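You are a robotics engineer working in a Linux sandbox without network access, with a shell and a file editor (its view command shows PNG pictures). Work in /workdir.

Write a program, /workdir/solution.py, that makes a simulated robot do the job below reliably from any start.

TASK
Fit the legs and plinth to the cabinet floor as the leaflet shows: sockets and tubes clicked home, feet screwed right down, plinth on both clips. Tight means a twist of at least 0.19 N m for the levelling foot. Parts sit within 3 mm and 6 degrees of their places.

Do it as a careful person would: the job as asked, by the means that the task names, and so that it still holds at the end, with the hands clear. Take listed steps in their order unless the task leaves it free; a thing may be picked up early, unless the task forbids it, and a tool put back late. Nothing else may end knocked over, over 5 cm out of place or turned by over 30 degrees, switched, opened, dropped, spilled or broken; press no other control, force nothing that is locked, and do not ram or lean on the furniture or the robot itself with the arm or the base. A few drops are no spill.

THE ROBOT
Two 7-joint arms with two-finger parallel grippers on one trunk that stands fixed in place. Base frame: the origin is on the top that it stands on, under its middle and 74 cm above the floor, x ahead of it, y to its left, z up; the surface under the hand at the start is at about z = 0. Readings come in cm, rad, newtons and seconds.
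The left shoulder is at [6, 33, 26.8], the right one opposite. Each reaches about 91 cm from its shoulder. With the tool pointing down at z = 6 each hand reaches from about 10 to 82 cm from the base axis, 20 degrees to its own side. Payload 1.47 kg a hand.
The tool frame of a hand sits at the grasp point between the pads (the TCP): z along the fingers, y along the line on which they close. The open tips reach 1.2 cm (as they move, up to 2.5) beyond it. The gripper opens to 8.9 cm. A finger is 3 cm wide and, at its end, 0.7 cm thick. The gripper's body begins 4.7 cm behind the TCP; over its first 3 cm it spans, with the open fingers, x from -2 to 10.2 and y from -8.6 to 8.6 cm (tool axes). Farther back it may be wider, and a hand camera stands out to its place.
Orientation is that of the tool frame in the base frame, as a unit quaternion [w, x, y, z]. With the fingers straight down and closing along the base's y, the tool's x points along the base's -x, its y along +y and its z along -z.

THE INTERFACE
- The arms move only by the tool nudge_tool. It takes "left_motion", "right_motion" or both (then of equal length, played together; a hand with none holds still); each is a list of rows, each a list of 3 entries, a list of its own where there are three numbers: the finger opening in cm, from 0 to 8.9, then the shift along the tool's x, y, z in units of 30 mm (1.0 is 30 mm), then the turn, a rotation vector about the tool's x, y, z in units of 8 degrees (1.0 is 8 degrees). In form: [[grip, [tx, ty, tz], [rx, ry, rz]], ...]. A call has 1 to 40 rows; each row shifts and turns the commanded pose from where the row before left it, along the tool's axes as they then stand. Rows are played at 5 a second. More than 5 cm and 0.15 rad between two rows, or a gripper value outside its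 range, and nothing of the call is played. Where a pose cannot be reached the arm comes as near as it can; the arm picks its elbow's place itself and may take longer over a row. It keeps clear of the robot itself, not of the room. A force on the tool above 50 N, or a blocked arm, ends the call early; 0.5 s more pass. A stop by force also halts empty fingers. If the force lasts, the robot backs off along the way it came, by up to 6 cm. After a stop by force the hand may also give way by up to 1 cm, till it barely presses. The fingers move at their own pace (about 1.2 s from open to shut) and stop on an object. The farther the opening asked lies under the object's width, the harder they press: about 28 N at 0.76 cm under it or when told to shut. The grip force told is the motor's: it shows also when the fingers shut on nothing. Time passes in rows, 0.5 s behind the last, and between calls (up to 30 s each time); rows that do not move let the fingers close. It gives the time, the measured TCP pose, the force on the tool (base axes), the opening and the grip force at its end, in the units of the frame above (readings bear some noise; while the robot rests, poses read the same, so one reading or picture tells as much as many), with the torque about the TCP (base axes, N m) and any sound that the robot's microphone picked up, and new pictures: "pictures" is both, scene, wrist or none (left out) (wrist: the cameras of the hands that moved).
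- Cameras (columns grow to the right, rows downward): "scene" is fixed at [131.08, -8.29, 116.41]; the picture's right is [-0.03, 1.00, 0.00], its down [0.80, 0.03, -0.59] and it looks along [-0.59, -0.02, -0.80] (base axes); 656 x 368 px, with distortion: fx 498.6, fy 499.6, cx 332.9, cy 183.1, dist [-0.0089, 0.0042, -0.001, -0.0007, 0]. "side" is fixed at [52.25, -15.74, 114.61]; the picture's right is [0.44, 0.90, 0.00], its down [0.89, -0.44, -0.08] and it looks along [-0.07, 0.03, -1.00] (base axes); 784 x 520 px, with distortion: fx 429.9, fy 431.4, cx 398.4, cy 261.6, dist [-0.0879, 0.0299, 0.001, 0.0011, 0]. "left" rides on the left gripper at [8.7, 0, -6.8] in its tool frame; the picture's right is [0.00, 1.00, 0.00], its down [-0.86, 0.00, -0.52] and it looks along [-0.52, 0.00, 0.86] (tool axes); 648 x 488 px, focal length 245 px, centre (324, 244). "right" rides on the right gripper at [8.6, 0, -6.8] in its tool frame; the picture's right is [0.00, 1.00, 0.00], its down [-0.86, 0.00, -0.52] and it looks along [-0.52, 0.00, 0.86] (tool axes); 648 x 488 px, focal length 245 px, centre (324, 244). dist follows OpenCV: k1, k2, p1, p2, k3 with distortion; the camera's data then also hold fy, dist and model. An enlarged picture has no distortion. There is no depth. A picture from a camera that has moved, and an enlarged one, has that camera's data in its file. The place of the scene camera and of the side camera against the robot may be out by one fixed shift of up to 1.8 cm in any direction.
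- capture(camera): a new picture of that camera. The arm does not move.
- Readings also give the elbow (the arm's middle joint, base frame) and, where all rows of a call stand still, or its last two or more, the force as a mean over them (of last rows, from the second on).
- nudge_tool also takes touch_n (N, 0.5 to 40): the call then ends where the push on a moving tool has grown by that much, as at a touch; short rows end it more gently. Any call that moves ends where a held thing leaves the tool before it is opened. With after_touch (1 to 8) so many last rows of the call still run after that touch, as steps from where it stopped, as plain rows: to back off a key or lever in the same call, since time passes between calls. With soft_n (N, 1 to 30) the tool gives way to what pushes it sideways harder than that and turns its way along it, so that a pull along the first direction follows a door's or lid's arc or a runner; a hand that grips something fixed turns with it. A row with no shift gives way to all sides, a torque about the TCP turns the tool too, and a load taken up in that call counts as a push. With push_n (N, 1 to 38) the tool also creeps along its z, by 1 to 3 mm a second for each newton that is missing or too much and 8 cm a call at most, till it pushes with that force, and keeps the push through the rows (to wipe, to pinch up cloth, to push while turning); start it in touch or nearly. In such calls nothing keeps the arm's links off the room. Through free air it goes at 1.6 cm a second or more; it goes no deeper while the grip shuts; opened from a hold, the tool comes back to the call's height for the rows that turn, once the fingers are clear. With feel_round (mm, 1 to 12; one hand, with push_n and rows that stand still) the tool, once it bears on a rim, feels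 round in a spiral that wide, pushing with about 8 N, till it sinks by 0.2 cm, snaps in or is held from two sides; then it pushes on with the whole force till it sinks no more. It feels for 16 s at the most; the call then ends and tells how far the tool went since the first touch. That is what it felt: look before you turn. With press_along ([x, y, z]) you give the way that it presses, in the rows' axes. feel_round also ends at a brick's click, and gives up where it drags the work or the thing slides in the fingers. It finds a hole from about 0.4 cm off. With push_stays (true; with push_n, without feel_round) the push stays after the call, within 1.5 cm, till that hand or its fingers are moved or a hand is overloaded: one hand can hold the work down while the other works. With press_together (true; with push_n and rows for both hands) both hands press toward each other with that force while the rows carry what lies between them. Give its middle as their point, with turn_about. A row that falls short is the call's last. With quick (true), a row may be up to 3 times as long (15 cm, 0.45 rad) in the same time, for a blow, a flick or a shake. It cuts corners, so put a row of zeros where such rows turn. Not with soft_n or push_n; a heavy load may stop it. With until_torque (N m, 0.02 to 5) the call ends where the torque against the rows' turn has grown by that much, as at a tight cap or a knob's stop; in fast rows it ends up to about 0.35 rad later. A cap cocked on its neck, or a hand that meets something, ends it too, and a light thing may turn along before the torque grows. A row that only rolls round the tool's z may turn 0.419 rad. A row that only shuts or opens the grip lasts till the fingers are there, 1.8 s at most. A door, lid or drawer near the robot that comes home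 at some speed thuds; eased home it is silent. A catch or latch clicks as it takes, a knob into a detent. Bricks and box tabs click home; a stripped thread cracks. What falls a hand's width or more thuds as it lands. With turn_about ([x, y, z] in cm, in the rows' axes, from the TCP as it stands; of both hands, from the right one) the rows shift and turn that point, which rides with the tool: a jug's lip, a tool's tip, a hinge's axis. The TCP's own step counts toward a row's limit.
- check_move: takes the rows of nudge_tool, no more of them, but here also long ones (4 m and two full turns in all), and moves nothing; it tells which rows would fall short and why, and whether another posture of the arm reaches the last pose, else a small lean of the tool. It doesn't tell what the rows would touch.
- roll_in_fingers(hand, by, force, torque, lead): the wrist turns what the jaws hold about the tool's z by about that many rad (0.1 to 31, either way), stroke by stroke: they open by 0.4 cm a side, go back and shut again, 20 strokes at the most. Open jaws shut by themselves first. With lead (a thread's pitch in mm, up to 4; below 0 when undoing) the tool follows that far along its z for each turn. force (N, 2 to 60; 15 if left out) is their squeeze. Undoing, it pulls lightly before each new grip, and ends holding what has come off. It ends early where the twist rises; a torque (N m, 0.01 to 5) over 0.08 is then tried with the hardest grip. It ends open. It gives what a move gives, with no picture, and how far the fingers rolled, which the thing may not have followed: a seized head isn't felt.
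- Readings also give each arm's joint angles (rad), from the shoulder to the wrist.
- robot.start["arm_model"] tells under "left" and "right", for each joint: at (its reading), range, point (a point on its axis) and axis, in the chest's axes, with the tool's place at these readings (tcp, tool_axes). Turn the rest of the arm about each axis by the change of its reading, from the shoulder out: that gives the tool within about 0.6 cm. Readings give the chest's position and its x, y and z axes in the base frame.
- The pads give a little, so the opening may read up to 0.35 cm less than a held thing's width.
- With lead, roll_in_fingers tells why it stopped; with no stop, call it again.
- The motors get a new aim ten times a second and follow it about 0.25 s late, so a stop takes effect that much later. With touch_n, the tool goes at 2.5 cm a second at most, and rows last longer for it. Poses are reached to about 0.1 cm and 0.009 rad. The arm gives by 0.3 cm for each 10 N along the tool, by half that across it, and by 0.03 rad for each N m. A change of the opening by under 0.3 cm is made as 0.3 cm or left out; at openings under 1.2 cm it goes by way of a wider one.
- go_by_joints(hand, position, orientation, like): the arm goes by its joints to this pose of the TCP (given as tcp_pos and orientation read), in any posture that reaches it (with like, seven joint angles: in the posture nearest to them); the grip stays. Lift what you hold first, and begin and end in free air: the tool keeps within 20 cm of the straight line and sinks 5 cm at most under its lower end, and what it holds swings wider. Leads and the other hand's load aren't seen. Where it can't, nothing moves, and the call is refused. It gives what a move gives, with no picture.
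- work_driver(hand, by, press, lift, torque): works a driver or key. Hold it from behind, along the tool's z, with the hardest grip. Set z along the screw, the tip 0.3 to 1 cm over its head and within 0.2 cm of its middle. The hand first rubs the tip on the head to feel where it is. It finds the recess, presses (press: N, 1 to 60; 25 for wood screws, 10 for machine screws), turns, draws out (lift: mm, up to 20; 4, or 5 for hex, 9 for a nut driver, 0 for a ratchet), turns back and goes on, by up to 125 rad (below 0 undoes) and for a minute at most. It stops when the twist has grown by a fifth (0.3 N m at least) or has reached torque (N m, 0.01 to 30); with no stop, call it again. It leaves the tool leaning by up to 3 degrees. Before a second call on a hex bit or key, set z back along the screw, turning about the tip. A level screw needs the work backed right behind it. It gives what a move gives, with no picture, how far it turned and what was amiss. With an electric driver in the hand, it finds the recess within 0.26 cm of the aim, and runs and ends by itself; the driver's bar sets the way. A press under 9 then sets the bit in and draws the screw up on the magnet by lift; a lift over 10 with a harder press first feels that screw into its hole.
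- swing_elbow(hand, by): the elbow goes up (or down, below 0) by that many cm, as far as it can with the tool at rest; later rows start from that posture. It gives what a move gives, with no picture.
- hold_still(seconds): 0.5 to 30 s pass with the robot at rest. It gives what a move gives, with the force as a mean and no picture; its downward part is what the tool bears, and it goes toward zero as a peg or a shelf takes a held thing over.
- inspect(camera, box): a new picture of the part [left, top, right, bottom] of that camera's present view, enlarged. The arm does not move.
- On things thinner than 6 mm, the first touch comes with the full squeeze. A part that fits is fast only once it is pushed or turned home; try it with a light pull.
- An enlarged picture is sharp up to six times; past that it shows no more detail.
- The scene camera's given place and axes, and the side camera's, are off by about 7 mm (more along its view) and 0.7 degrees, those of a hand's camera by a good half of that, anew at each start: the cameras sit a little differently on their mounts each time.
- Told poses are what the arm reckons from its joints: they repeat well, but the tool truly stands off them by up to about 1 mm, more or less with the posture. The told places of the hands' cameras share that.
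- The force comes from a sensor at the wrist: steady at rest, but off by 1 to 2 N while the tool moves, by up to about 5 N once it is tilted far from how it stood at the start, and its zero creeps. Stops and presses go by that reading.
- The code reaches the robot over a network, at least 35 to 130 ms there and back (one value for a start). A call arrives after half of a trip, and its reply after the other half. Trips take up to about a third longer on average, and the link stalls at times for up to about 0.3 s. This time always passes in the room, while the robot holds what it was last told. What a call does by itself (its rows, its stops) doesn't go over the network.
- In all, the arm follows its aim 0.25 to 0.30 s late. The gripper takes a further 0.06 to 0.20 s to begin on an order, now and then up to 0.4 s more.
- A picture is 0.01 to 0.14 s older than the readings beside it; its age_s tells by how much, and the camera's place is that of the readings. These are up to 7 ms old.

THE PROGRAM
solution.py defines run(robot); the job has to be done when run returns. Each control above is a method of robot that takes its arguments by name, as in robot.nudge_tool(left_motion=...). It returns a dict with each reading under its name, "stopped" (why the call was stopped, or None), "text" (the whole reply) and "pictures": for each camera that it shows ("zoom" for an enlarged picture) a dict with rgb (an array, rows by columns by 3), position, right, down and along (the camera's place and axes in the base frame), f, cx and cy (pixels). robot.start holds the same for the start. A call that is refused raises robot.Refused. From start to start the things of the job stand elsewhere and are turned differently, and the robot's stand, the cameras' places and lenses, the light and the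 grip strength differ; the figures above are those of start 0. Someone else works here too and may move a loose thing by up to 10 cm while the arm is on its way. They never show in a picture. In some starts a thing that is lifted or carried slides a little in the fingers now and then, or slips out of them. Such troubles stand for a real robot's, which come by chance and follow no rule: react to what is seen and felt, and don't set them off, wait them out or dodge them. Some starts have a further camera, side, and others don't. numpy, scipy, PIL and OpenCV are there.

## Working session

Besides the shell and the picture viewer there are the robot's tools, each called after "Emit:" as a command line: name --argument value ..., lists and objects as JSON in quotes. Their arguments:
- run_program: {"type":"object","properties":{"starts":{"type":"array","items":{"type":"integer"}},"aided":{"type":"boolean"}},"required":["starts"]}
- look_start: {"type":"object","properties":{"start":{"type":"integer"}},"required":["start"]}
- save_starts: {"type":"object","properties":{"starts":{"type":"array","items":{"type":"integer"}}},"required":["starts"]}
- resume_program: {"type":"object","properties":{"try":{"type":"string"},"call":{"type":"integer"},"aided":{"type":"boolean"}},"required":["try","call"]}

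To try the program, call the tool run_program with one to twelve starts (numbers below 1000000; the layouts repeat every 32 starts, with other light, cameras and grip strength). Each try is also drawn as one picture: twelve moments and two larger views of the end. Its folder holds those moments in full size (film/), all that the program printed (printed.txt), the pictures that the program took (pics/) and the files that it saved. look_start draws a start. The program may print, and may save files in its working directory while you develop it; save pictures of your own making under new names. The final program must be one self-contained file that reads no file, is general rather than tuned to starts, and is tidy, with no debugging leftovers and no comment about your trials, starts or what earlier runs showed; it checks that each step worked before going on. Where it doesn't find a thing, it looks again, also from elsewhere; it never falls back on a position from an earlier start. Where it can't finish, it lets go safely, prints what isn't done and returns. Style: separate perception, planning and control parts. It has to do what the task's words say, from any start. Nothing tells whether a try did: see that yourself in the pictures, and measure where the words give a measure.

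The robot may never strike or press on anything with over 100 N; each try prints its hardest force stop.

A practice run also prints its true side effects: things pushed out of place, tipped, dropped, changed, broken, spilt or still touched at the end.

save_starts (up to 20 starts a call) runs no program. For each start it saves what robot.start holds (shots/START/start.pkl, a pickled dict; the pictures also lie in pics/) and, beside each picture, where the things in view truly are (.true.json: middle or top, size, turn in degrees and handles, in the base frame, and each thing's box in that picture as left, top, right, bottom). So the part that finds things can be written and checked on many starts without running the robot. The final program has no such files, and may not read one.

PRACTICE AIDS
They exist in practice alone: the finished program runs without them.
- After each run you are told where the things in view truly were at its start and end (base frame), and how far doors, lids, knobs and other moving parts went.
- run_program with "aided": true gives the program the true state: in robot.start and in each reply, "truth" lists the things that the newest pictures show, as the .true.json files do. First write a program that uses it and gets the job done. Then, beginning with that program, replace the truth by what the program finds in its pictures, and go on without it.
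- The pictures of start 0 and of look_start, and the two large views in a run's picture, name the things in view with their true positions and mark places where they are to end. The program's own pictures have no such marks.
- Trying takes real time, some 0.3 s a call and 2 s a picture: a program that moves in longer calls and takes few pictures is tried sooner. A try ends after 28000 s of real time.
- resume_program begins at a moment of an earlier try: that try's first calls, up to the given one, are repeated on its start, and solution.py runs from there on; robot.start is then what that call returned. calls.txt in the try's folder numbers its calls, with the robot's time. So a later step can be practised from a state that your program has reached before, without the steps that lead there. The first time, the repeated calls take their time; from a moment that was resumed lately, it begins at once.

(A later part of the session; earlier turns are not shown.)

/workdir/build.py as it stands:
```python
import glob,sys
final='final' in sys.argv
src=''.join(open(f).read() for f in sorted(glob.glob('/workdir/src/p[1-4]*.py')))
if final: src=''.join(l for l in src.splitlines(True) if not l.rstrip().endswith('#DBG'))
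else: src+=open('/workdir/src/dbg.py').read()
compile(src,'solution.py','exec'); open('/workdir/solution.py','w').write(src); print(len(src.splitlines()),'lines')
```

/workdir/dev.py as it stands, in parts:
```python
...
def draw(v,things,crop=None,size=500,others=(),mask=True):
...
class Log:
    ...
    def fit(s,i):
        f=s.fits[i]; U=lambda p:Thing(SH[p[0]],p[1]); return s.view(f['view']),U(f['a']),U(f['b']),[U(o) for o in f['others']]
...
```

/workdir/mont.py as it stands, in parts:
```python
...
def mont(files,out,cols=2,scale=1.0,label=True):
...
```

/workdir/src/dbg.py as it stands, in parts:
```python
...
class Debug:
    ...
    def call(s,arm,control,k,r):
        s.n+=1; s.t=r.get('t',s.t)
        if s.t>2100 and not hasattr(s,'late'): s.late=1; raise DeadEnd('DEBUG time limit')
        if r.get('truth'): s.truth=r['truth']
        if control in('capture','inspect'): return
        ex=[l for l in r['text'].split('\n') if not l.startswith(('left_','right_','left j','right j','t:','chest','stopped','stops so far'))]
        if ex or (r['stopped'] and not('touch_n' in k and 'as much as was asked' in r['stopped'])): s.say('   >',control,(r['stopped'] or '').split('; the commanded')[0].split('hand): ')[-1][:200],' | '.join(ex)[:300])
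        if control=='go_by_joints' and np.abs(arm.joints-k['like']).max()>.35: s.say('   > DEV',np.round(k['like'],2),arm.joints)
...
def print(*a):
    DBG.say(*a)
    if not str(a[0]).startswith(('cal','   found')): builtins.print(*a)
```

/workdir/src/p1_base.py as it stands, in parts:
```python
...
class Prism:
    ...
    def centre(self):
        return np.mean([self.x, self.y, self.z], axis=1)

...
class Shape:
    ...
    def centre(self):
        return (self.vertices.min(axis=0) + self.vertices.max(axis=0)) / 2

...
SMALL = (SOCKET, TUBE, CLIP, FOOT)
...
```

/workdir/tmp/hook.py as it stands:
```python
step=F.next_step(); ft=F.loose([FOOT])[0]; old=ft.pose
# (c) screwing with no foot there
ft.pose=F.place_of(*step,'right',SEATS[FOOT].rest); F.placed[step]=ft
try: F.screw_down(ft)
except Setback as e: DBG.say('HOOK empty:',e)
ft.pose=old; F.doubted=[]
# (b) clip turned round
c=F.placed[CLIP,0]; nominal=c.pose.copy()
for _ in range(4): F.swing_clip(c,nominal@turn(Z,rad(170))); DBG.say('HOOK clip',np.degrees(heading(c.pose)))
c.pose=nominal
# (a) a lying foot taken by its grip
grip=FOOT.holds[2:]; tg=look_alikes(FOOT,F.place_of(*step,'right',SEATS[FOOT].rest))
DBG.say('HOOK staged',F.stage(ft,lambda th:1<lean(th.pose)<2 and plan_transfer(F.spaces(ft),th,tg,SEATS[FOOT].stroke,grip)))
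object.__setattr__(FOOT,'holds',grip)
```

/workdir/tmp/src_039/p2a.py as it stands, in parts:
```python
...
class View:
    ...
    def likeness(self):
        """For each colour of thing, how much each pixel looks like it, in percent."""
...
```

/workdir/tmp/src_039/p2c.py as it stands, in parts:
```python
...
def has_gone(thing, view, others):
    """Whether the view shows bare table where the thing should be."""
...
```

```bash
cd /workdir && cut -c1-170 runs/041_start178/dbg.txt | grep -v "found\|stroke\|carried\| up " | head -60
```

```text
481 t826 HOOK empty: the foot is not on its tube
481 t826 take clip [35.2 -2.2  6.7] right (Hold(piece=2, height=2.6, depth=0.5, aside=0.8, pitches=(-180, 180)), '1.00 1.09') [15. 15.]
485 t832   pre #0 0.66 [0.14 0.13 0.  ] [0.  0.  0.7] 
499 t849 HOOK clip -178.99376218339225
499 t849 take clip [36.2 -2.6  6.7] right (Hold(piece=2, height=2.6, depth=0.5, aside=0.8, pitches=(-180, 180)), '1.00 1.18') [15. 15.]
503 t854   pre #1 0.70 [0.09 0.11 0.  ] [0.  0.  2.1] 
516 t870 HOOK clip -132.30082167114722
516 t870 take clip [37.2 -2.1  6.7] right (Hold(piece=2, height=2.6, depth=0.5, aside=0.8, pitches=(-180, 180)), '1.00 1.18') [15. 15.]
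520 t873   pre #2 0.69 [-0.15  0.15  0.  ] [0.  0.  0.3] 
532 t888 HOOK clip -86.89955071598946
532 t888 take clip [37.6 -1.1  6.7] right (Hold(piece=2, height=2.6, depth=0.5, aside=0.8, pitches=(-180, 180)), '1.00 0.79') [15. 15.]
536 t892   pre #3 0.71 [-0.14  0.09  0.  ] [0.  0.  1.2] 
547 t906 HOOK clip -54.83797166417989
547 t906 take foot [ 65.7 -32.1   2.4] right (Hold(piece=0, height=4.6, depth=1.2, aside=0.0, pitches=(-180, 180)), '1.00 1.50') [45. 23.]
551 t914   pre #4 0.97 [0.03 0.02 0.  ] [0. 0. 0.] 
558 t924   held #5 0.98 [ 0.43 -0.03  0.24] [ 0.  13.3  0. ] 
560 t926   held #6 0.96 [0. 0. 0.] [0. 0. 0.] 
575 t946 world 2 missing [] views 12
575 t946 HOOK staged True
575 t946 CHECKPOINT foot
575 t946 take foot [ 60.2 -25.1   2. ] right (Hold(piece=1, height=2.0, depth=0.45, aside=0.9, pitches=(-180, 180)), '1.00 0.62') [ 8. 60.]
578 t953   pre #7 0.68 [ 0.02 -0.01 -0.  ] [-0.   0.  -0.3] 
585 t964   held #8 0.67 [-0.25  0.02  0.12] [ 0.  -0.6  0. ] 
585 t964   mate #9 0.92 [-0.01 -0.07  0.02] [0. 0. 0.] 
588 t969  enter 12.6
589 t986    > nudge_tool  the right tool went since the first touch: [-0.11, 0.01, -0.06]
589 t986  in 12.39 [-4.4, -2.5, 8.5]
618 t1052  roll [-0.03 -0.04 -3.71] the twist at the wrist rose to the torque asked for ist at the wrist rose to the torque asked for
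620 t1053   seat #10 0.89 [-0.08 -0.01  0.  ] [0. 0. 0.] 
620 t1053 CHECKPOINT plinth
627 t1065   LEGS #11 0.70 [-0.02  0.01  0.  ] [ 0.   0.  -0.3] 
633 t1074   meas #14 0.58 [-0.06 -2.81  0.  ] [  0.    0.  172.2] 
633 t1074 take clip [37.3 -0.3  6.7] right (Hold(piece=2, height=2.6, depth=0.5, aside=0.8, pitches=(-180, 180)), '0.67 1.17') [15. 15.]
637 t1088   pre #17 0.67 [-0.13 -0.06 -0.  ] [ 0.  0. -1.] 
655 t1114   meas #18 0.64 [-0.01  0.05  0.  ] [ 0.   0.  -0.9] 
655 t1114 take clip [37.5 -1.4  6.7] right (Hold(piece=2, height=2.6, depth=0.5, aside=0.8, pitches=(-180, 180)), '1.00 1.15') [15. 15.]
659 t1127   pre #21 0.57 [-0.11  0.02  0.  ] [0.  0.  0.2] 
681 t1154   meas #22 0.70 [ 0.02 -0.01  0.  ] [ 0.   0.  -1.6] 
681 t1154 take clip [37.  -2.2  6.7] right (Hold(piece=2, height=2.6, depth=0.5, aside=0.8, pitches=(-180, 180)), '1.00 1.14') [15. 15.]
685 t1170   pre #25 0.70 [-0.09  0.07  0.  ] [0.  0.  1.1] 
698 t1185 Trying again: a clip's pin does not point at the plinth's side.
705 t1195   LEGS #26 0.73 [0.02 0.   0.  ] [0. 0. 0.] 
711 t1205   meas #29 0.65 [ 0.13 -0.05  0.  ] [ 0.   0.  -2.7] 
711 t1205 take clip [35.9 -2.4  6.7] right (Hold(piece=2, height=2.6, depth=0.5, aside=0.8, pitches=(-180, 180)), '1.00 0.91') [15. 15.]
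715 t1218   pre #32 0.66 [ 0.02  0.12 -0.  ] [0. 0. 1.] 
733 t1242   meas #33 0.64 [0.06 0.05 0.  ] [ 0.   0.  -0.4] 
739 t1258   meas #36 0.65 [ 0.04  0.01 -0.  ] [ 0.   0.  -0.6] 
739 t1258 take plinth [ 76.3 -33.1   7.5] right (Hold(piece=0, height=10.1, depth=2.0, aside=0.0, pitches=(-180, 180)), '1.00 1.50') [0. 0.]
742 t1272   pre #39 0.87 [-0.01 -0.04  0.  ] [ 0.  0. -0.] 
752 t1294   legs #40 0.64 [-0.06  0.03  0.12] [0. 0. 0.] 
752 t1294   held #41 0.83 [-0.13  0.   -0.05] [ 0.   0.3 -0. ] 
766 t1340   legs #43 0.62 [0.01 0.04 0.03] [0. 0. 0.] 
766 t1340   held #44 0.82 [ 0.19  0.04 -0.04] [-0.  -0.3  0. ] 
774 t1357   legs #46 0.63 [-0.    0.02  0.05] [0. 0. 0.] 
774 t1357   held #47 0.78 [-0.04 -0.01  0.  ] [-0.  -0.2 -0. ] 
779 t1369  enter 2.82
780 t1370  in 1.89 [-0.3, 1.2, -1.6]
792 t1384   meas #49 0.87 [-0.2   0.14  0.  ] [0.  0.  0.1] 
798 t1393   meas #52 0.69 [-0.02  0.08  0.  ] [0.  0.  2.1] 
804 t1410   meas #55 0.69 [-0.1   0.04  0.  ] [0.  0.  2.2] 
```

```bash
cd /workdir && rm tmp/hook.py && echo 0.13 > tmp/drop.txt && sed -i 's/s.t>2100/s.t>2600/' src/dbg.py && python3 build.py && rm -rf tmp/src_042 && cp -r src tmp/src_042
```

```text
2280 lines
```

Emit:
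run_program --starts '[212,213,214,215,216,217,218,219]' --aided true

```text
start 212: the program ran to its end; ended at 1355 s after 692 calls; force stops 0; side effects: none; picture: runs/042_start212/film.png
truly, at the start (base frame, cm): plinth clip middle [31.6, 16.3, 1.9], turned -93.0 degrees; plinth clip middle [20.4, 25.7, 1.9], turned -49.0 degrees; plinth board middle [69.3, -40.3, 7.5], turned 45.0 degrees; leg socket middle [21.5, 12.6, 2.1], turned 16.0 degrees; leg tube middle [63.5, -16.1, 1.5], turned -136.0 degrees; levelling foot middle [56.8, -27.8, 2.5], turned -25.0 degrees; leg socket middle [4.7, 18.3, 2.1], turned -122.0 degrees; leg tube middle [72.7, -26.3, 1.5], turned 65.0 degrees; levelling foot middle [63.1, -35.4, 2.5], turned 134.0 degrees; leg socket middle [13.2, -5.5, 2.1], turned 113.0 degrees; leg tube middle [60.4, -22.3, 5.2], turned 135.0 degrees; levelling foot middle [52.4, -38.8, 2.5], turned 160.0 degrees; leg socket middle [25.0, 3.6, 2.1], turned 147.0 degrees; leg tube middle [68.6, -22.1, 5.2], turned 148.0 degrees; levelling foot middle [39.6, -36.6, 2.5], turned 138.0 degrees; cabinet leaflet middle [34.4, -54.8, 13.3], turned 138.0 degrees
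truly, at the end (base frame, cm): plinth clip middle [42.3, -23.4, 6.9], turned 135.0 degrees; plinth clip middle [28.2, -9.2, 6.9], turned 135.0 degrees; plinth board middle [32.6, -19.1, 8.9], turned 135.0 degrees; leg socket middle [53.9, -11.9, 3.0], turned -45.0 degrees; leg tube middle [53.9, -11.9, 7.6], turned -48.0 degrees; levelling foot middle [39.8, 2.3, 13.9], turned 2.0 degrees; leg socket middle [29.2, -8.3, 3.0], turned 44.0 degrees; leg tube middle [43.3, -22.5, 7.6], turned 75.0 degrees; levelling foot middle [43.3, -22.5, 13.9], turned 127.0 degrees; leg socket middle [39.8, 2.3, 3.0], turned -45.0 degrees; leg tube middle [29.2, -8.3, 7.6], turned 160.0 degrees; levelling foot middle [53.9, -11.9, 13.9], turned 174.0 degrees; leg socket middle [43.3, -22.5, 3.0], turned 135.0 degrees; leg tube middle [39.8, 2.3, 7.6], turned 153.0 degrees; levelling foot middle [29.2, -8.3, 13.9], turned 149.0 degrees; cabinet leaflet middle [34.4, -54.8, 13.3], turned 138.0 degrees
Trying again: the socket has left the fingers.
Trying again: the socket has left the fingers.

start 213: the program ran to its end; ended at 852 s after 406 calls; force stops 0; side effects: none; picture: runs/042_start213/film.png
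truly, at the start (base frame, cm): plinth clip middle [37.5, 22.2, 1.9], turned -61.0 degrees; plinth clip middle [29.9, 34.0, 1.9], turned 99.0 degrees; plinth board middle [76.3, -33.2, 7.5], turned 45.0 degrees; leg socket middle [32.7, 12.2, 2.1], turned 122.0 degrees; leg tube middle [73.2, -8.5, 1.5], turned 115.0 degrees; levelling foot middle [59.7, -20.9, 2.5], turned 162.0 degrees; leg socket middle [26.2, 22.8, 2.1], turned 167.0 degrees; leg tube middle [79.4, -17.1, 1.5], turned 118.0 degrees; levelling foot middle [63.4, -32.9, 2.5], turned -69.0 degrees; leg socket middle [20.7, -5.0, 2.1], turned 24.0 degrees; leg tube middle [66.8, -14.6, 1.5], turned -125.0 degrees; levelling foot middle [49.0, -34.9, 2.5], turned -151.0 degrees; leg socket middle [9.4, 10.0, 2.1], turned 82.0 degrees; leg tube middle [70.4, -22.0, 1.5], turned -139.0 degrees; levelling foot middle [77.0, -47.1, 2.5], turned 69.0 degrees; cabinet leaflet middle [35.1, -46.8, 13.3], turned 141.0 degrees
truly, at the end (base frame, cm): plinth clip middle [37.5, 22.2, 1.9], turned -61.0 degrees; plinth clip middle [29.9, 34.0, 1.9], turned 99.0 degrees; plinth board middle [76.3, -33.2, 7.5], turned 45.0 degrees; leg socket middle [50.2, -15.5, 3.1], turned 44.0 degrees; leg tube middle [73.2, -8.5, 1.5], turned 115.0 degrees; levelling foot middle [59.7, -20.9, 2.5], turned 162.0 degrees; leg socket middle [60.9, -4.8, 3.0], turned 135.0 degrees; leg tube middle [79.4, -17.1, 1.5], turned 118.0 degrees; levelling foot middle [63.4, -32.9, 2.5], turned -69.0 degrees; leg socket middle [46.7, 9.3, 3.0], turned -45.0 degrees; leg tube middle [66.8, -14.6, 1.5], turned -125.0 degrees; levelling foot middle [49.0, -34.9, 2.5], turned -151.0 degrees; leg socket middle [8.0, 1.5, 2.3], turned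 91.0 degrees; leg tube middle [70.4, -22.0, 1.5], turned -139.0 degrees; levelling foot middle [77.0, -47.1, 2.5], turned 69.0 degrees; cabinet leaflet middle [35.1, -46.8, 13.3], turned 141.0 degrees
Trying again: the socket has left the fingers.
Trying again: the socket has left the fingers.
Trying again: the socket has left the fingers.
Giving up: no loose socket was found on the table.
Not done: socket 1, tube 1, tube 2, tube 3, tube 4, clip 1, clip 2, foot 1, foot 2, foot 3, foot 4, plinth 1

start 214: the program ran to its end; ended at 1162 s after 599 calls; force stops 0; side effects: none; picture: runs/042_start214/film.png
truly, at the start (base frame, cm): plinth clip middle [33.5, 14.1, 1.9], turned 67.0 degrees; plinth clip middle [21.1, 23.7, 1.9], turned 63.0 degrees; plinth board middle [69.3, -40.3, 7.5], turned 45.0 degrees; leg socket middle [25.7, 5.1, 2.1], turned 133.0 degrees; leg tube middle [67.1, -13.7, 1.5], turned 64.0 degrees; levelling foot middle [39.1, -40.7, 2.5], turned -155.0 degrees; leg socket middle [22.7, 11.8, 2.1], turned 48.0 degrees; leg tube middle [73.2, -24.0, 1.5], turned -2.0 degrees; levelling foot middle [63.8, -35.0, 2.5], turned -43.0 degrees; leg socket middle [12.9, -17.4, 2.1], turned 57.0 degrees; leg tube middle [63.4, -22.4, 5.2], turned 141.0 degrees; levelling foot middle [55.7, -30.1, 2.5], turned -170.0 degrees; leg socket middle [11.2, 12.0, 2.1], turned -109.0 degrees; leg tube middle [69.6, -29.3, 1.5], turned 167.0 degrees; levelling foot middle [50.2, -48.1, 2.5], turned -16.0 degrees; cabinet leaflet middle [30.5, -56.3, 13.3], turned 129.0 degrees
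truly, at the end (base frame, cm): plinth clip middle [42.2, -23.5, 6.9], turned 136.0 degrees; plinth clip middle [28.2, -9.3, 6.9], turned 135.0 degrees; plinth board middle [32.5, -19.1, 8.9], turned 134.0 degrees; leg socket middle [43.2, -22.5, 3.0], turned 45.0 degrees; leg tube middle [39.8, 2.3, 7.6], turned -65.0 degrees; levelling foot middle [29.2, -8.3, 13.9], turned -122.0 degrees; leg socket middle [53.9, -12.0, 3.0], turned 44.0 degrees; leg tube middle [43.2, -22.5, 7.6], turned 50.0 degrees; levelling foot middle [43.2, -22.5, 13.9], turned -56.0 degrees; leg socket middle [29.2, -8.3, 3.0], turned 45.0 degrees; leg tube middle [29.2, -8.3, 7.6], turned 146.0 degrees; levelling foot middle [39.8, 2.3, 13.9], turned -147.0 degrees; leg socket middle [39.8, 2.3, 3.0], turned -135.0 degrees; leg tube middle [53.9, -12.0, 7.6], turned 138.0 degrees; levelling foot middle [53.9, -12.0, 13.9], turned 5.0 degrees; cabinet leaflet middle [30.5, -56.3, 13.3], turned 129.0 degrees
Trying again: the foot has left the fingers.

start 215: the program ran to its end; ended at 1129 s after 648 calls; force stops 0; side effects: none; picture: runs/042_start215/film.png
truly, at the start (base frame, cm): plinth clip middle [32.9, 15.7, 1.9], turned 46.0 degrees; plinth clip middle [24.4, 22.4, 1.9], turned 88.0 degrees; plinth board middle [69.3, -40.3, 7.5], turned 45.0 degrees; leg socket middle [27.1, 6.1, 2.1], turned 129.0 degrees; leg tube middle [65.2, -15.0, 5.2], turned 130.0 degrees; levelling foot middle [52.0, -29.0, 2.5], turned 155.0 degrees; leg socket middle [11.6, 16.3, 2.1], turned -51.0 degrees; leg tube middle [70.7, -24.2, 1.5], turned -146.0 degrees; levelling foot middle [63.3, -35.1, 2.5], turned 60.0 degrees; leg socket middle [21.3, 1.3,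 2.1], turned 133.0 degrees; leg tube middle [58.0, -21.2, 1.5], turned 51.0 degrees; levelling foot middle [33.8, -31.3, 2.5], turned 65.0 degrees; leg socket middle [16.8, 9.6, 2.1], turned -69.0 degrees; leg tube middle [64.2, -24.0, 1.5], turned -136.0 degrees; levelling foot middle [47.6, -36.9, 2.5], turned 47.0 degrees; cabinet floor panel middle [40.4, -11.2, 0.9], turned 135.0 degrees
truly, at the end (base frame, cm): plinth clip middle [32.9, 15.7, 1.9], turned 46.0 degrees; plinth clip middle [24.4, 22.4, 1.9], turned 88.0 degrees; plinth board middle [69.3, -40.3, 7.5], turned 45.0 degrees; leg socket middle [29.1, -8.4, 3.0], turned 135.0 degrees; leg tube middle [58.4, -23.0, 4.6], turned 138.0 degrees; levelling foot middle [52.0, -29.0, 2.5], turned 155.0 degrees; leg socket middle [39.7, 2.2, 3.0], turned -45.0 degrees; leg tube middle [70.7, -24.2, 1.5], turned -146.0 degrees; levelling foot middle [63.3, -35.1, 2.5], turned 60.0 degrees; leg socket middle [43.2, -22.5, 3.0], turned 44.0 degrees; leg tube middle [58.0, -21.2, 1.5], turned 143.0 degrees; levelling foot middle [33.8, -31.3, 2.5], turned 65.0 degrees; leg socket middle [53.8, -11.9, 3.0], turned -135.0 degrees; leg tube middle [64.2, -24.0, 1.5], turned -48.0 degrees; levelling foot middle [47.6, -36.9, 2.5], turned 47.0 degrees; cabinet leaflet middle [32.3, -55.6, 13.3], turned 142.0 degrees
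Trying again: the socket has left the fingers.
Trying again: the tube has left the fingers.
Trying again: a tube is not where it was.
Trying again: a tube is not where it was.
Trying again: a tube is not where it was.
Trying again: a tube is not where it was.
Trying again: a tube is not where it was.
Trying again: a tube is not where it was.
Trying again: a tube is not where it was.
Trying again: a tube is not where it was.
Giving up: a tube is not where it was.
Not done: tube 1, tube 2, tube 3, tube 4, clip 1, clip 2, foot 1, foot 2, foot 3, foot 4, plinth 1

start 216: the program ran to its end; ended at 1601 s after 822 calls; force stops 0; side effects: unit leg0 on the floor; unit leg1 on the floor; picture: runs/042_start216/film.png
truly, at the start (base frame, cm): plinth clip middle [37.8, 21.5, 1.9], turned 46.0 degrees; plinth clip middle [26.7, 30.5, 1.9], turned 86.0 degrees; plinth board middle [76.3, -33.2, 7.5], turned 45.0 degrees; leg socket middle [29.8, 20.0, 2.1], turned 140.0 degrees; leg tube middle [74.8, -7.2, 1.5], turned -17.0 degrees; levelling foot middle [67.6, -28.5, 2.5], turned -33.0 degrees; leg socket middle [15.6, 7.1, 2.1], turned 153.0 degrees; leg tube middle [80.9, -15.4, 1.5], turned -64.0 degrees; levelling foot middle [54.3, -27.6, 2.5], turned 91.0 degrees; leg socket middle [18.2, -4.9, 2.1], turned -104.0 degrees; leg tube middle [65.4, -17.2, 1.5], turned -143.0 degrees; levelling foot middle [78.3, -44.4, 2.5], turned -15.0 degrees; leg socket middle [24.7, 9.5, 2.1], turned 117.0 degrees; leg tube middle [74.2, -21.3, 1.5], turned 30.0 degrees; levelling foot middle [60.3, -35.2, 2.5], turned 169.0 degrees; cabinet floor panel middle [47.5, -4.1, 0.9], turned 135.0 degrees
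truly, at the end (base frame, cm): plinth clip middle [37.9, 21.5, 1.9], turned 45.0 degrees; plinth clip middle [26.7, 30.5, 1.9], turned 86.0 degrees; plinth board middle [76.3, -33.2, 7.5], turned 45.0 degrees; leg socket middle [36.3, -1.2, 3.0], turned 44.0 degrees; leg tube middle [87.5, 8.6, -72.4], turned 147.0 degrees; levelling foot middle [67.6, -28.5, 2.5], turned -33.0 degrees; leg socket middle [46.9, 9.4, 3.0], turned -135.0 degrees; leg tube middle [106.8, 14.3, -72.4], turned 137.0 degrees; levelling foot middle [54.3, -27.6, 2.5], turned 91.0 degrees; leg socket middle [50.4, -15.4, 3.0], turned -135.0 degrees; leg tube middle [46.9, 9.4, 7.6], turned -47.0 degrees; levelling foot middle [78.3, -44.4, 2.5], turned -15.0 degrees; leg socket middle [61.0, -4.8, 3.0], turned 45.0 degrees; leg tube middle [36.3, -1.2, 7.6], turned 110.0 degrees; levelling foot middle [60.3, -35.2, 2.5], turned 169.0 degrees; cabinet leaflet middle [39.0, -43.5, 13.3], turned 145.0 degrees
Trying again: the socket has left the fingers.
Trying again: the socket has to be taken another way.
Trying again: the socket has left the fingers.
Trying again: the socket has to be taken another way.
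Trying again: the socket has left the fingers.
Trying again: the socket has left the fingers.
Trying again: the tube has left the fingers.
Trying again: the tube has left the fingers.
Trying again: the tube has left the fingers.
Giving up: no loose tube was found on the table.
Not done: tube 2, tube 4, clip 1, clip 2, foot 1, foot 2, foot 3, foot 4, plinth 1

start 217: the program ran to its end; ended at 1159 s after 623 calls; force stops 0; side effects: none; picture: runs/042_start217/film.png
truly, at the start (base frame, cm): plinth clip middle [34.0, 18.8, 1.9], turned 24.0 degrees; plinth clip middle [20.3, 29.4, 1.9], turned -107.0 degrees; plinth board middle [72.8, -36.7, 7.5], turned 45.0 degrees; leg socket middle [31.5, 9.2, 2.1], turned -134.0 degrees; leg tube middle [68.7, -6.2, 1.5], turned 62.0 degrees; levelling foot middle [50.7, -34.3, 2.5], turned 152.0 degrees; leg socket middle [24.2, 18.5, 2.1], turned 48.0 degrees; leg tube middle [78.2, -20.0, 1.5], turned 17.0 degrees; levelling foot middle [58.2, -40.7, 2.5], turned 98.0 degrees; leg socket middle [18.5, -2.3, 2.1], turned 62.0 degrees; leg tube middle [64.2, -17.2, 1.5], turned 38.0 degrees; levelling foot middle [66.2, -31.3, 2.5], turned 114.0 degrees; leg socket middle [10.4, 3.1, 2.1], turned -94.0 degrees; leg tube middle [69.3, -23.1, 5.2], turned 140.0 degrees; levelling foot middle [40.4, -32.5, 2.5], turned -117.0 degrees; cabinet floor panel middle [44.0, -7.6, 0.9], turned 135.0 degrees
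truly, at the end (base frame, cm): plinth clip middle [45.8, -20.0, 6.9], turned 135.0 degrees; plinth clip middle [31.7, -5.8, 6.9], turned 135.0 degrees; plinth board middle [36.1, -15.6, 8.9], turned 135.0 degrees; leg socket middle [46.8, -19.0, 3.0], turned -136.0 degrees; leg tube middle [43.4, 5.8, 7.6], turned -15.0 degrees; levelling foot middle [43.4, 5.8, 13.9], turned 168.0 degrees; leg socket middle [57.4, -8.4, 3.0], turned 44.0 degrees; leg tube middle [57.4, -8.4, 7.6], turned -63.0 degrees; levelling foot middle [46.8, -19.0, 13.9], turned 140.0 degrees; leg socket middle [43.4, 5.8, 3.0], turned 45.0 degrees; leg tube middle [46.8, -19.0, 7.6], turned 40.0 degrees; levelling foot middle [57.4, -8.4, 13.9], turned 165.0 degrees; leg socket middle [32.7, -4.8, 3.0], turned -135.0 degrees; leg tube middle [32.7, -4.8, 7.6], turned 159.0 degrees; levelling foot middle [32.7, -4.8, 13.9], turned -105.0 degrees; cabinet leaflet middle [34.0, -47.8, 13.3], turned 133.0 degrees
Trying again: the socket has left the fingers.
Trying again: the clip has left the fingers.

start 218: the program ran to its end; ended at 1123 s after 590 calls; force stops 0; side effects: none; picture: runs/042_start218/film.png
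truly, at the start (base frame, cm): plinth clip middle [40.1, 22.8, 1.9], turned 41.0 degrees; plinth clip middle [18.9, 36.3, 1.9], turned 32.0 degrees; plinth board middle [76.3, -33.2, 7.5], turned 45.0 degrees; leg socket middle [29.4, 18.9, 2.1], turned -148.0 degrees; leg tube middle [73.1, -12.4, 1.5], turned -156.0 degrees; levelling foot middle [81.5, -18.3, 2.5], turned 127.0 degrees; leg socket middle [23.9, 24.8, 2.1], turned 151.0 degrees; leg tube middle [77.0, -23.4, 5.2], turned 148.0 degrees; levelling foot middle [55.9, -40.3, 2.5], turned -145.0 degrees; leg socket middle [23.1, 3.5, 2.1], turned 130.0 degrees; leg tube middle [62.7, -17.6, 1.5], turned 110.0 degrees; levelling foot middle [65.8, -28.6, 2.5], turned -164.0 degrees; leg socket middle [13.8, 7.1, 2.1], turned 38.0 degrees; leg tube middle [73.2, -19.4, 5.2], turned 137.0 degrees; levelling foot middle [48.4, -33.2, 2.5], turned -32.0 degrees; cabinet floor panel middle [47.5, -4.1, 0.9], turned 135.0 degrees
truly, at the end (base frame, cm): plinth clip middle [49.4, -16.3, 6.9], turned 135.0 degrees; plinth clip middle [35.2, -2.1, 6.9], turned 135.0 degrees; plinth board middle [39.6, -12.0, 8.9], turned 135.0 degrees; leg socket middle [60.9, -4.8, 3.0], turned 135.0 degrees; leg tube middle [50.3, -15.4, 7.6], turned -165.0 degrees; levelling foot middle [50.3, -15.4, 13.9], turned 128.0 degrees; leg socket middle [36.2, -1.2, 3.0], turned 135.0 degrees; leg tube middle [46.9, 9.4, 7.6], turned -151.0 degrees; levelling foot middle [60.9, -4.8, 13.9], turned -137.0 degrees; leg socket middle [50.3, -15.4, 3.0], turned 45.0 degrees; leg tube middle [60.9, -4.8, 7.6], turned -80.0 degrees; levelling foot middle [46.9, 9.4, 13.9], turned -157.0 degrees; leg socket middle [46.9, 9.4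, 3.0], turned 45.0 degrees; leg tube middle [36.2, -1.2, 7.6], turned 147.0 degrees; levelling foot middle [36.2, -1.2, 13.9], turned 15.0 degrees; cabinet leaflet middle [37.0, -49.7, 13.3], turned 146.0 degrees

start 219: the program ran to its end; ended at 888 s after 524 calls; force stops 0; side effects: none; picture: runs/042_start219/film.png
truly, at the start (base frame, cm): plinth clip middle [35.6, 14.4, 1.9], turned 27.0 degrees; plinth clip middle [23.2, 20.2, 1.9], turned 110.0 degrees; plinth board middle [69.3, -40.3, 7.5], turned 45.0 degrees; leg socket middle [21.3, 1.3, 2.1], turned 148.0 degrees; leg tube middle [63.7, -17.8, 1.5], turned 13.0 degrees; levelling foot middle [54.8, -28.9, 2.5], turned 135.0 degrees; leg socket middle [27.0, 7.9, 2.1], turned 149.0 degrees; leg tube middle [70.6, -21.3, 5.2], turned 144.0 degrees; levelling foot middle [61.7, -33.7, 2.5], turned 74.0 degrees; leg socket middle [8.5, -10.5, 2.1], turned -41.0 degrees; leg tube middle [61.2, -24.1, 5.2], turned 135.0 degrees; levelling foot middle [43.6, -42.9, 2.5], turned -47.0 degrees; leg socket middle [7.1, 9.6, 2.1], turned 117.0 degrees; leg tube middle [67.1, -33.6, 1.5], turned -134.0 degrees; levelling foot middle [50.0, -37.7, 2.5], turned 113.0 degrees; cabinet floor panel middle [40.4, -11.2, 0.9], turned 135.0 degrees
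truly, at the end (base frame, cm): plinth clip middle [35.6, 14.4, 1.9], turned 27.0 degrees; plinth clip middle [23.2, 20.2, 1.9], turned 110.0 degrees; plinth board middle [69.3, -40.3, 7.5], turned 45.0 degrees; leg socket middle [43.1, -22.5, 3.0], turned 135.0 degrees; leg tube middle [63.7, -17.8, 1.5], turned 13.0 degrees; levelling foot middle [54.8, -28.9, 2.5], turned 135.0 degrees; leg socket middle [53.8, -11.9, 3.0], turned 135.0 degrees; leg tube middle [70.6, -21.3, 5.2], turned 144.0 degrees; levelling foot middle [61.7, -33.7, 2.5], turned 74.0 degrees; leg socket middle [39.6, 2.3, 3.0], turned -135.0 degrees; leg tube middle [61.2, -24.1, 5.2], turned 135.0 degrees; levelling foot middle [43.6, -42.9, 2.5], turned -47.0 degrees; leg socket middle [29.0, -8.3, 3.0], turned 135.0 degrees; leg tube middle [67.1, -33.6, 1.5], turned -134.0 degrees; levelling foot middle [50.0, -37.7, 2.5], turned 113.0 degrees; cabinet leaflet middle [30.9, -58.2, 13.3], turned 151.0 degrees
Trying again: the socket has left the fingers.
Trying again: the socket has left the fingers.
Trying again: the socket has left the fingers.
Trying again: a tube is not where it was.
Trying again: a tube is not where it was.
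Trying again: a tube is not where it was.
Trying again: a tube is not where it was.
Trying again: a tube is not where it was.
Trying again: a tube is not where it was.
Trying again: a tube is not where it was.
Trying again: a tube is not where it was.
Trying again: a tube is not where it was.
Giving up: a tube is not where it was.
Not done: tube 1, tube 2, tube 3, tube 4, clip 1, clip 2, foot 1, foot 2, foot 3, foot 4, plinth 1
```

```bash
cd /workdir && echo 0 > tmp/drop.txt; head -8 runs/042_start219/dbg.txt | cut -c1-200; awk '/CHECKPOINT tube/{f=1} f' runs/042_start219/dbg.txt | cut -c1-200 | head -24; echo; awk '/SABOTAGE tube/{f=1} f' runs/042_start215/dbg.txt | cut -c1-200 | head -30
```

```text
17 t24 cal 8 [-0.136 -0.063  0.161] [-0.11 -0.21 -0.05] 0.0102
33 t44 cal 11 [-0.128 -0.069  0.159] [-0.12 -0.22 -0.05] 0.0098
48 t62 cal 8 [-0.373 -0.318 -0.275] [-0.31  0.06  0.32] 0.0202
55 t73    > REFUSED go_by_joints it found no way there; nothing moved
56 t77    > REFUSED go_by_joints it found no way there; nothing moved
57 t78    > REFUSED go_by_joints it found no way there; nothing moved
60 t82 cal 9 [-0.413 -0.29  -0.272] [-0.27  0.12  0.3 ] 0.0239
60 t82    found tube [ 70.5 -21.3   5.2] 0 0.7
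219 t405 CHECKPOINT tube
236 t420  ends [ 67. -34.   2.] [[0.82, 0.93], [0.76, 0.92], [0.74, 0.93]]
236 t420  ends [ 71. -21.   5.] [[0.85, 0.65], [0.84, 0.7], [0.96, 0.69]]
236 t420  ends [ 64. -18.   2.] [[0.76, 0.91], [0.6, 0.63], [0.71, 0.9]]
236 t420  ends [ 61. -24.   5.] [[0.76, 0.62], [0.89, 0.72], [0.69, 0.68]]
236 t420 take tube [ 61.2 -24.1   5.2] right (Hold(piece=0, height=6, depth=1.4, aside=0.0, pitches=(-180, 180)), '1.00 1.50') [0. 0.]
240 t431   pre #19 0.72 [-0.    0.02  0.  ] [0. 0. 0.] true[-0.01 -0.02  0.  ] tilt 0
240 t431 Trying again: a tube is not where it was.
252 t445    found tube [ 61.2 -24.1   5.2] 0 0.7
252 t445 world 11 missing [] views 77
267 t472  ends [ 64. -18.   2.] [[0.74, 0.9], [0.86, 0.86], [0.75, 0.92]]
267 t472  ends [ 67. -34.   2.] [[0.81, 0.99], [0.76, 0.93], [0.73, 0.92]]
267 t472  ends [ 71. -21.   5.] [[0.9, 0.66], [0.81, 0.69], [0.94, 0.73]]
267 t472  ends [ 61. -24.   5.] [[0.79, 0.55], [0.87, 0.64], [0.76, 0.66]]
267 t472 take tube [ 61.2 -24.1   5.2] right (Hold(piece=0, height=6, depth=1.4, aside=0.0, pitches=(-180, 180)), '1.00 1.50') [0. 0.]
271 t480   pre #20 0.71 [-0.05 -0.01  0.  ] [0. 0. 0.] true[ 0.04 -0.02  0.  ] tilt 0
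271 t480 Trying again: a tube is not where it was.
283 t497 world 11 missing [] views 95
298 t521  ends [ 67. -34.   2.] [[0.83, 0.99], [0.61, 0.9], [0.72, 0.93]]
298 t521  ends [ 64. -18.   2.] [[0.9, 0.78], [0.83, 0.87], [0.94, 0.75]]
298 t521  ends [ 71. -21.   5.] [[0.88, 0.65], [0.81, 0.7], [0.96, 0.71]]
298 t521  ends [ 61. -24.   5.] [[0.83, 0.6], [0.79, 0.59], [0.76, 0.69]]
298 t521 take tube [ 61.2 -24.1   5.2] right (Hold(piece=0, height=6, depth=1.4, aside=0.0, pitches=(-180, 180)), '1.00 1.50') [0. 0.]
302 t530   pre #21 0.66 [-0.01 -0.01  0.  ] [0. 0. 0.] true[ 0.04 -0.03  0.  ] tilt 0

197 t335 SABOTAGE tube [ 54.3 -18.9  12.5]
198 t337 Trying again: the tube has left the fingers.
209 t352    found tube [ 57.9 -21.2   1.5] 90 0.67
209 t352    found tube [ 64.4 -24.1   1.5] 90 0.61
209 t352 world 10 missing ['tube'] views 65
215 t377   meas #18 0.13 [ 0.12 -0.23  0.  ] [0. 0. 0.] true[ 28.71 -13.02  -6.1 ] tilt 90
223 t392   meas #21 0.12 [-0.39 -0.23  0.  ] [0. 0. 0.] true[ 28.35 -12.66  -6.1 ] tilt 90
234 t407    found perched [ 57.7 -22.3   4. ] 79 0.63 0.36
249 t421  ends [ 71. -24.   2.] [[0.74, 0.82], [0.81, 0.89], [0.69, 0.84]]
249 t421  ends [ 58. -21.   2.] [[0.62, 0.84], [0.64, 0.87], [0.8, 0.91]]
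249 t421  ends [ 64. -24.   2.] [[0.57, 0.76], [0.76, 0.93], [0.69, 0.83]]
249 t421  ends [ 58. -22.   4.] [[0.49, 0.42], [0.3, 0.27], [0.35, 0.37]]
249 t421 Trying again: a tube is not where it was.
259 t433    found tube [ 64.4 -24.2   1.5] 90 0.63
259 t433 world 10 missing ['tube'] views 93
265 t465   meas #24 0.13 [0.13 0.25 0.  ] [0. 0. 0.] true[ 29.07 -12.69  -6.1 ] tilt 90
273 t480   meas #27 0.10 [-0.4  -0.42  0.  ] [0. 0. 0.] true[ 28.22 -12.79  -6.1 ] tilt 90
284 t495    found perched [ 57.6 -22.3   4. ] 79 0.62 0.35
299 t509  ends [ 71. -24.   2.] [[0.72, 0.89], [0.82, 0.92], [0.7, 0.84]]
299 t509  ends [ 58. -21.   2.] [[0.62, 0.93], [0.67, 0.84], [0.75, 0.92]]
299 t509  ends [ 64. -24.   2.] [[0.55, 0.74], [0.79, 0.88], [0.72, 0.85]]
299 t509  ends [ 58. -22.   4.] [[0.46, 0.4], [0.37, 0.28], [0.37, 0.35]]
299 t509 Trying again: a tube is not where it was.
309 t521    found tube [ 57.9 -21.2   1.5] 90 0.7
309 t521    found tube [ 64.3 -24.2   1.5] 90 0.66
309 t521 world 10 missing ['tube'] views 121
315 t549   meas #30 0.15 [0.07 0.07 0.  ] [0. 0. 0.] true[ 28.89 -12.78  -6.1 ] tilt 90
323 t564   meas #33 0.14 [-0.43  0.02  0.  ] [0. 0. 0.] true[ 28.5  -12.46  -6.1 ] tilt 90
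334 t579    found perched [ 57.8 -22.1   4.1] 78 0.63 0.34
349 t592  ends [ 71. -24.   2.] [[0.75, 0.89], [0.8, 0.96], [0.82, 0.92]]
```

```bash
cd /workdir && sed -n '/^class View/,/^def [a-z_]*holes/p' src/p2a.py | head -90; cat > tmp/gone.py <<'EOF'
exec(open('/workdir/dev.py').read())
L=Log('042_start219'); v,a,b,O=L.fit(19)
G=[t for t in O+[a] if t.shape in SMALL and np.linalg.norm(t.centre-a.centre)<22 and has_gone(t,v,[o for o in O+[a] if o is not t])]
print([(g.shape.name,g.centre.round(1)) for g in G])
lk=cv2.cvtColor(np.clip(v.likeness['any']*2.5,0,255).astype(np.uint8),cv2.COLOR_GRAY2BGR)
mont([draw(v,G),lk],'/workdir/tmp/m.png',2,1)
EOF
python3 tmp/gone.py
```

```text
class View:
    """A picture from a hand's camera, with the place it was taken from."""

    def __init__(self, picture, camera, gap, arms):
        self.rgb, self.focal = picture["rgb"], picture["f"]
        self.middle = np.array([picture["cx"], picture["cy"]]) - 0.5
        self.told = pose(picture["position"], np.array([picture[k] for k in ("right", "down", "along")]).T)
        self.camera, self.gap, self.arms = camera, gap, arms
        self.size = np.array(self.rgb.shape[1::-1])
        self.is_wide = self.size[0] > 2 * self.focal

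    @property
    def pose(self):
        return self.told @ self.camera.error

    def project(self, points):
        """Pixels and depths of points."""
        local = apply(inverse(self.pose), points)
        depth = np.maximum(local[..., 2], 0.5)
        return local[..., :2] / depth[..., None] * self.focal + self.middle, depth

    def on_level(self, pixels, height):
        """The points at the given height that these pixels show."""
        T = self.pose
        rays = np.c_[(pixels - self.middle) / self.focal, np.ones(len(pixels))] @ T[:3, :3].T
        return T[:3, 3] + rays * (height - T[2, 3]) / np.minimum(rays[:, 2:], -1e-3)

    def colour_at(self, points):
        colours = sample(self.rgb.astype(np.float32), self.project(points)[0][None], np.nan)[0]
        return np.nanmedian(colours, axis=0) if np.isfinite(colours).any() else np.full(3, np.nan)

    @cached_property
    def features(self):
        """Brightness, greenness and blueness, the last two freed of shade and colour cast."""
        rgb = cv2.GaussianBlur(np.divide(self.rgb, self.camera.white, dtype=np.float32), (0, 0), 0.7)
        red, green, blue = np.moveaxis(np.log(cv2.GaussianBlur(rgb, (0, 0), 0.6) + 0.04), -1, 0)
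        return np.dstack([rgb.mean(axis=2), green - (red + blue) / 2, blue - red])

    @cached_property
    def likeness(self):
        """For each colour of thing, how much each pixel looks like it, in percent."""
        light, green, blue = np.moveaxis(self.features, -1, 0)
        thing = ramp(green, 0.14, 0.07)
        shades = {"any": 1, "dark": ramp(light, 0.48, 0.38), "white": ramp(light, 0.72, 0.9),
                  "grey": ramp(light, 0.25, 0.38) * ramp(blue, -0.12, -0.04)}
        shades["dull"] = shades["grey"] * ramp(light / cv2.dilate(light, np.ones((45, 45))), 0.88, 0.8)
        return {colour: (100 * thing * shade).astype(np.uint8) for colour, shade in shades.items()}

    @cached_property
    def open_sight(self):
        """1 at the pixels that the robot itself does not cover."""
        sight = np.ones(self.rgb.shape[:2], np.float32)
        tool = self.told @ inverse(self.camera.told)
        for piece in (*finger_pieces(self.gap), PALM):
            corners = piece.vertices + 0.15 * np.sign(piece.vertices - piece.centre)
            blank_hull(sight, self.project(apply(tool, corners))[0])
        balls = np.vstack([carry(tool, knuckle_balls(self.gap)), self.arms])
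        pixels, depths = self.project(balls[:, :3])
        for pixel, depth, radius in zip(pixels, depths, np.maximum(balls[:, 3], 1)):
            if depth > radius:
                cv2.circle(sight, tuple(pixel.astype(int).tolist()), int(1.15 * self.focal * radius / depth), 0, -1)
        return sight

    def shows(self, points):
        return sample(self.open_sight, self.project(points)[0][None])[0] > 0.99

    @cached_property
    def dots(self):
        """The pixels at the middles of hole-sized dark dots on a bright ground."""
        grey = cv2.GaussianBlur(self.rgb.mean(axis=2), (0, 0), 0.7)
        width = int(4 * HOLE_RADIUS * self.focal / self.pose[2, 3]) | 1
        ground = cv2.morphologyEx(grey, cv2.MORPH_CLOSE, np.ones((width, width)))
        ink = 1 - grey / (ground + 1)
        labels, found = ndimage.label((ink > 0.22) & (ground > 0.6 * np.percentile(grey, 99)))[0], []
        for number, box in enumerate(ndimage.find_objects(labels), 1):
            rows, columns = np.nonzero(labels[box] == number)
            if len(rows) > 4:
                spots = self.on_level(np.c_[columns + box[1].start, rows + box[0].start], PANEL_TOP)
                radii = 2 * np.sqrt(np.abs(np.linalg.eigvalsh(np.cov(spots[:, :2].T))))
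                if np.all(np.abs(radii / HOLE_RADIUS - 1.05) < 0.45) and radii[1] < 1.45 * radii[0]:
                    weights = np.minimum(ink[box][rows, columns], 0.4) - 0.22
                    found.append(self.project(np.average(spots, axis=0, weights=weights))[0])
        return np.reshape(found, (-1, 2))


def sample(image, pixels, outside=0.0):
    """Interpolated values of an image at a two-dimensional array of pixels."""
    return cv2.remap(image, pixels.astype(np.float32), None, cv2.INTER_LINEAR, borderValue=(outside,) * 4)


[('tube', array([ 70.5, -21.3,   5.2]))]
```

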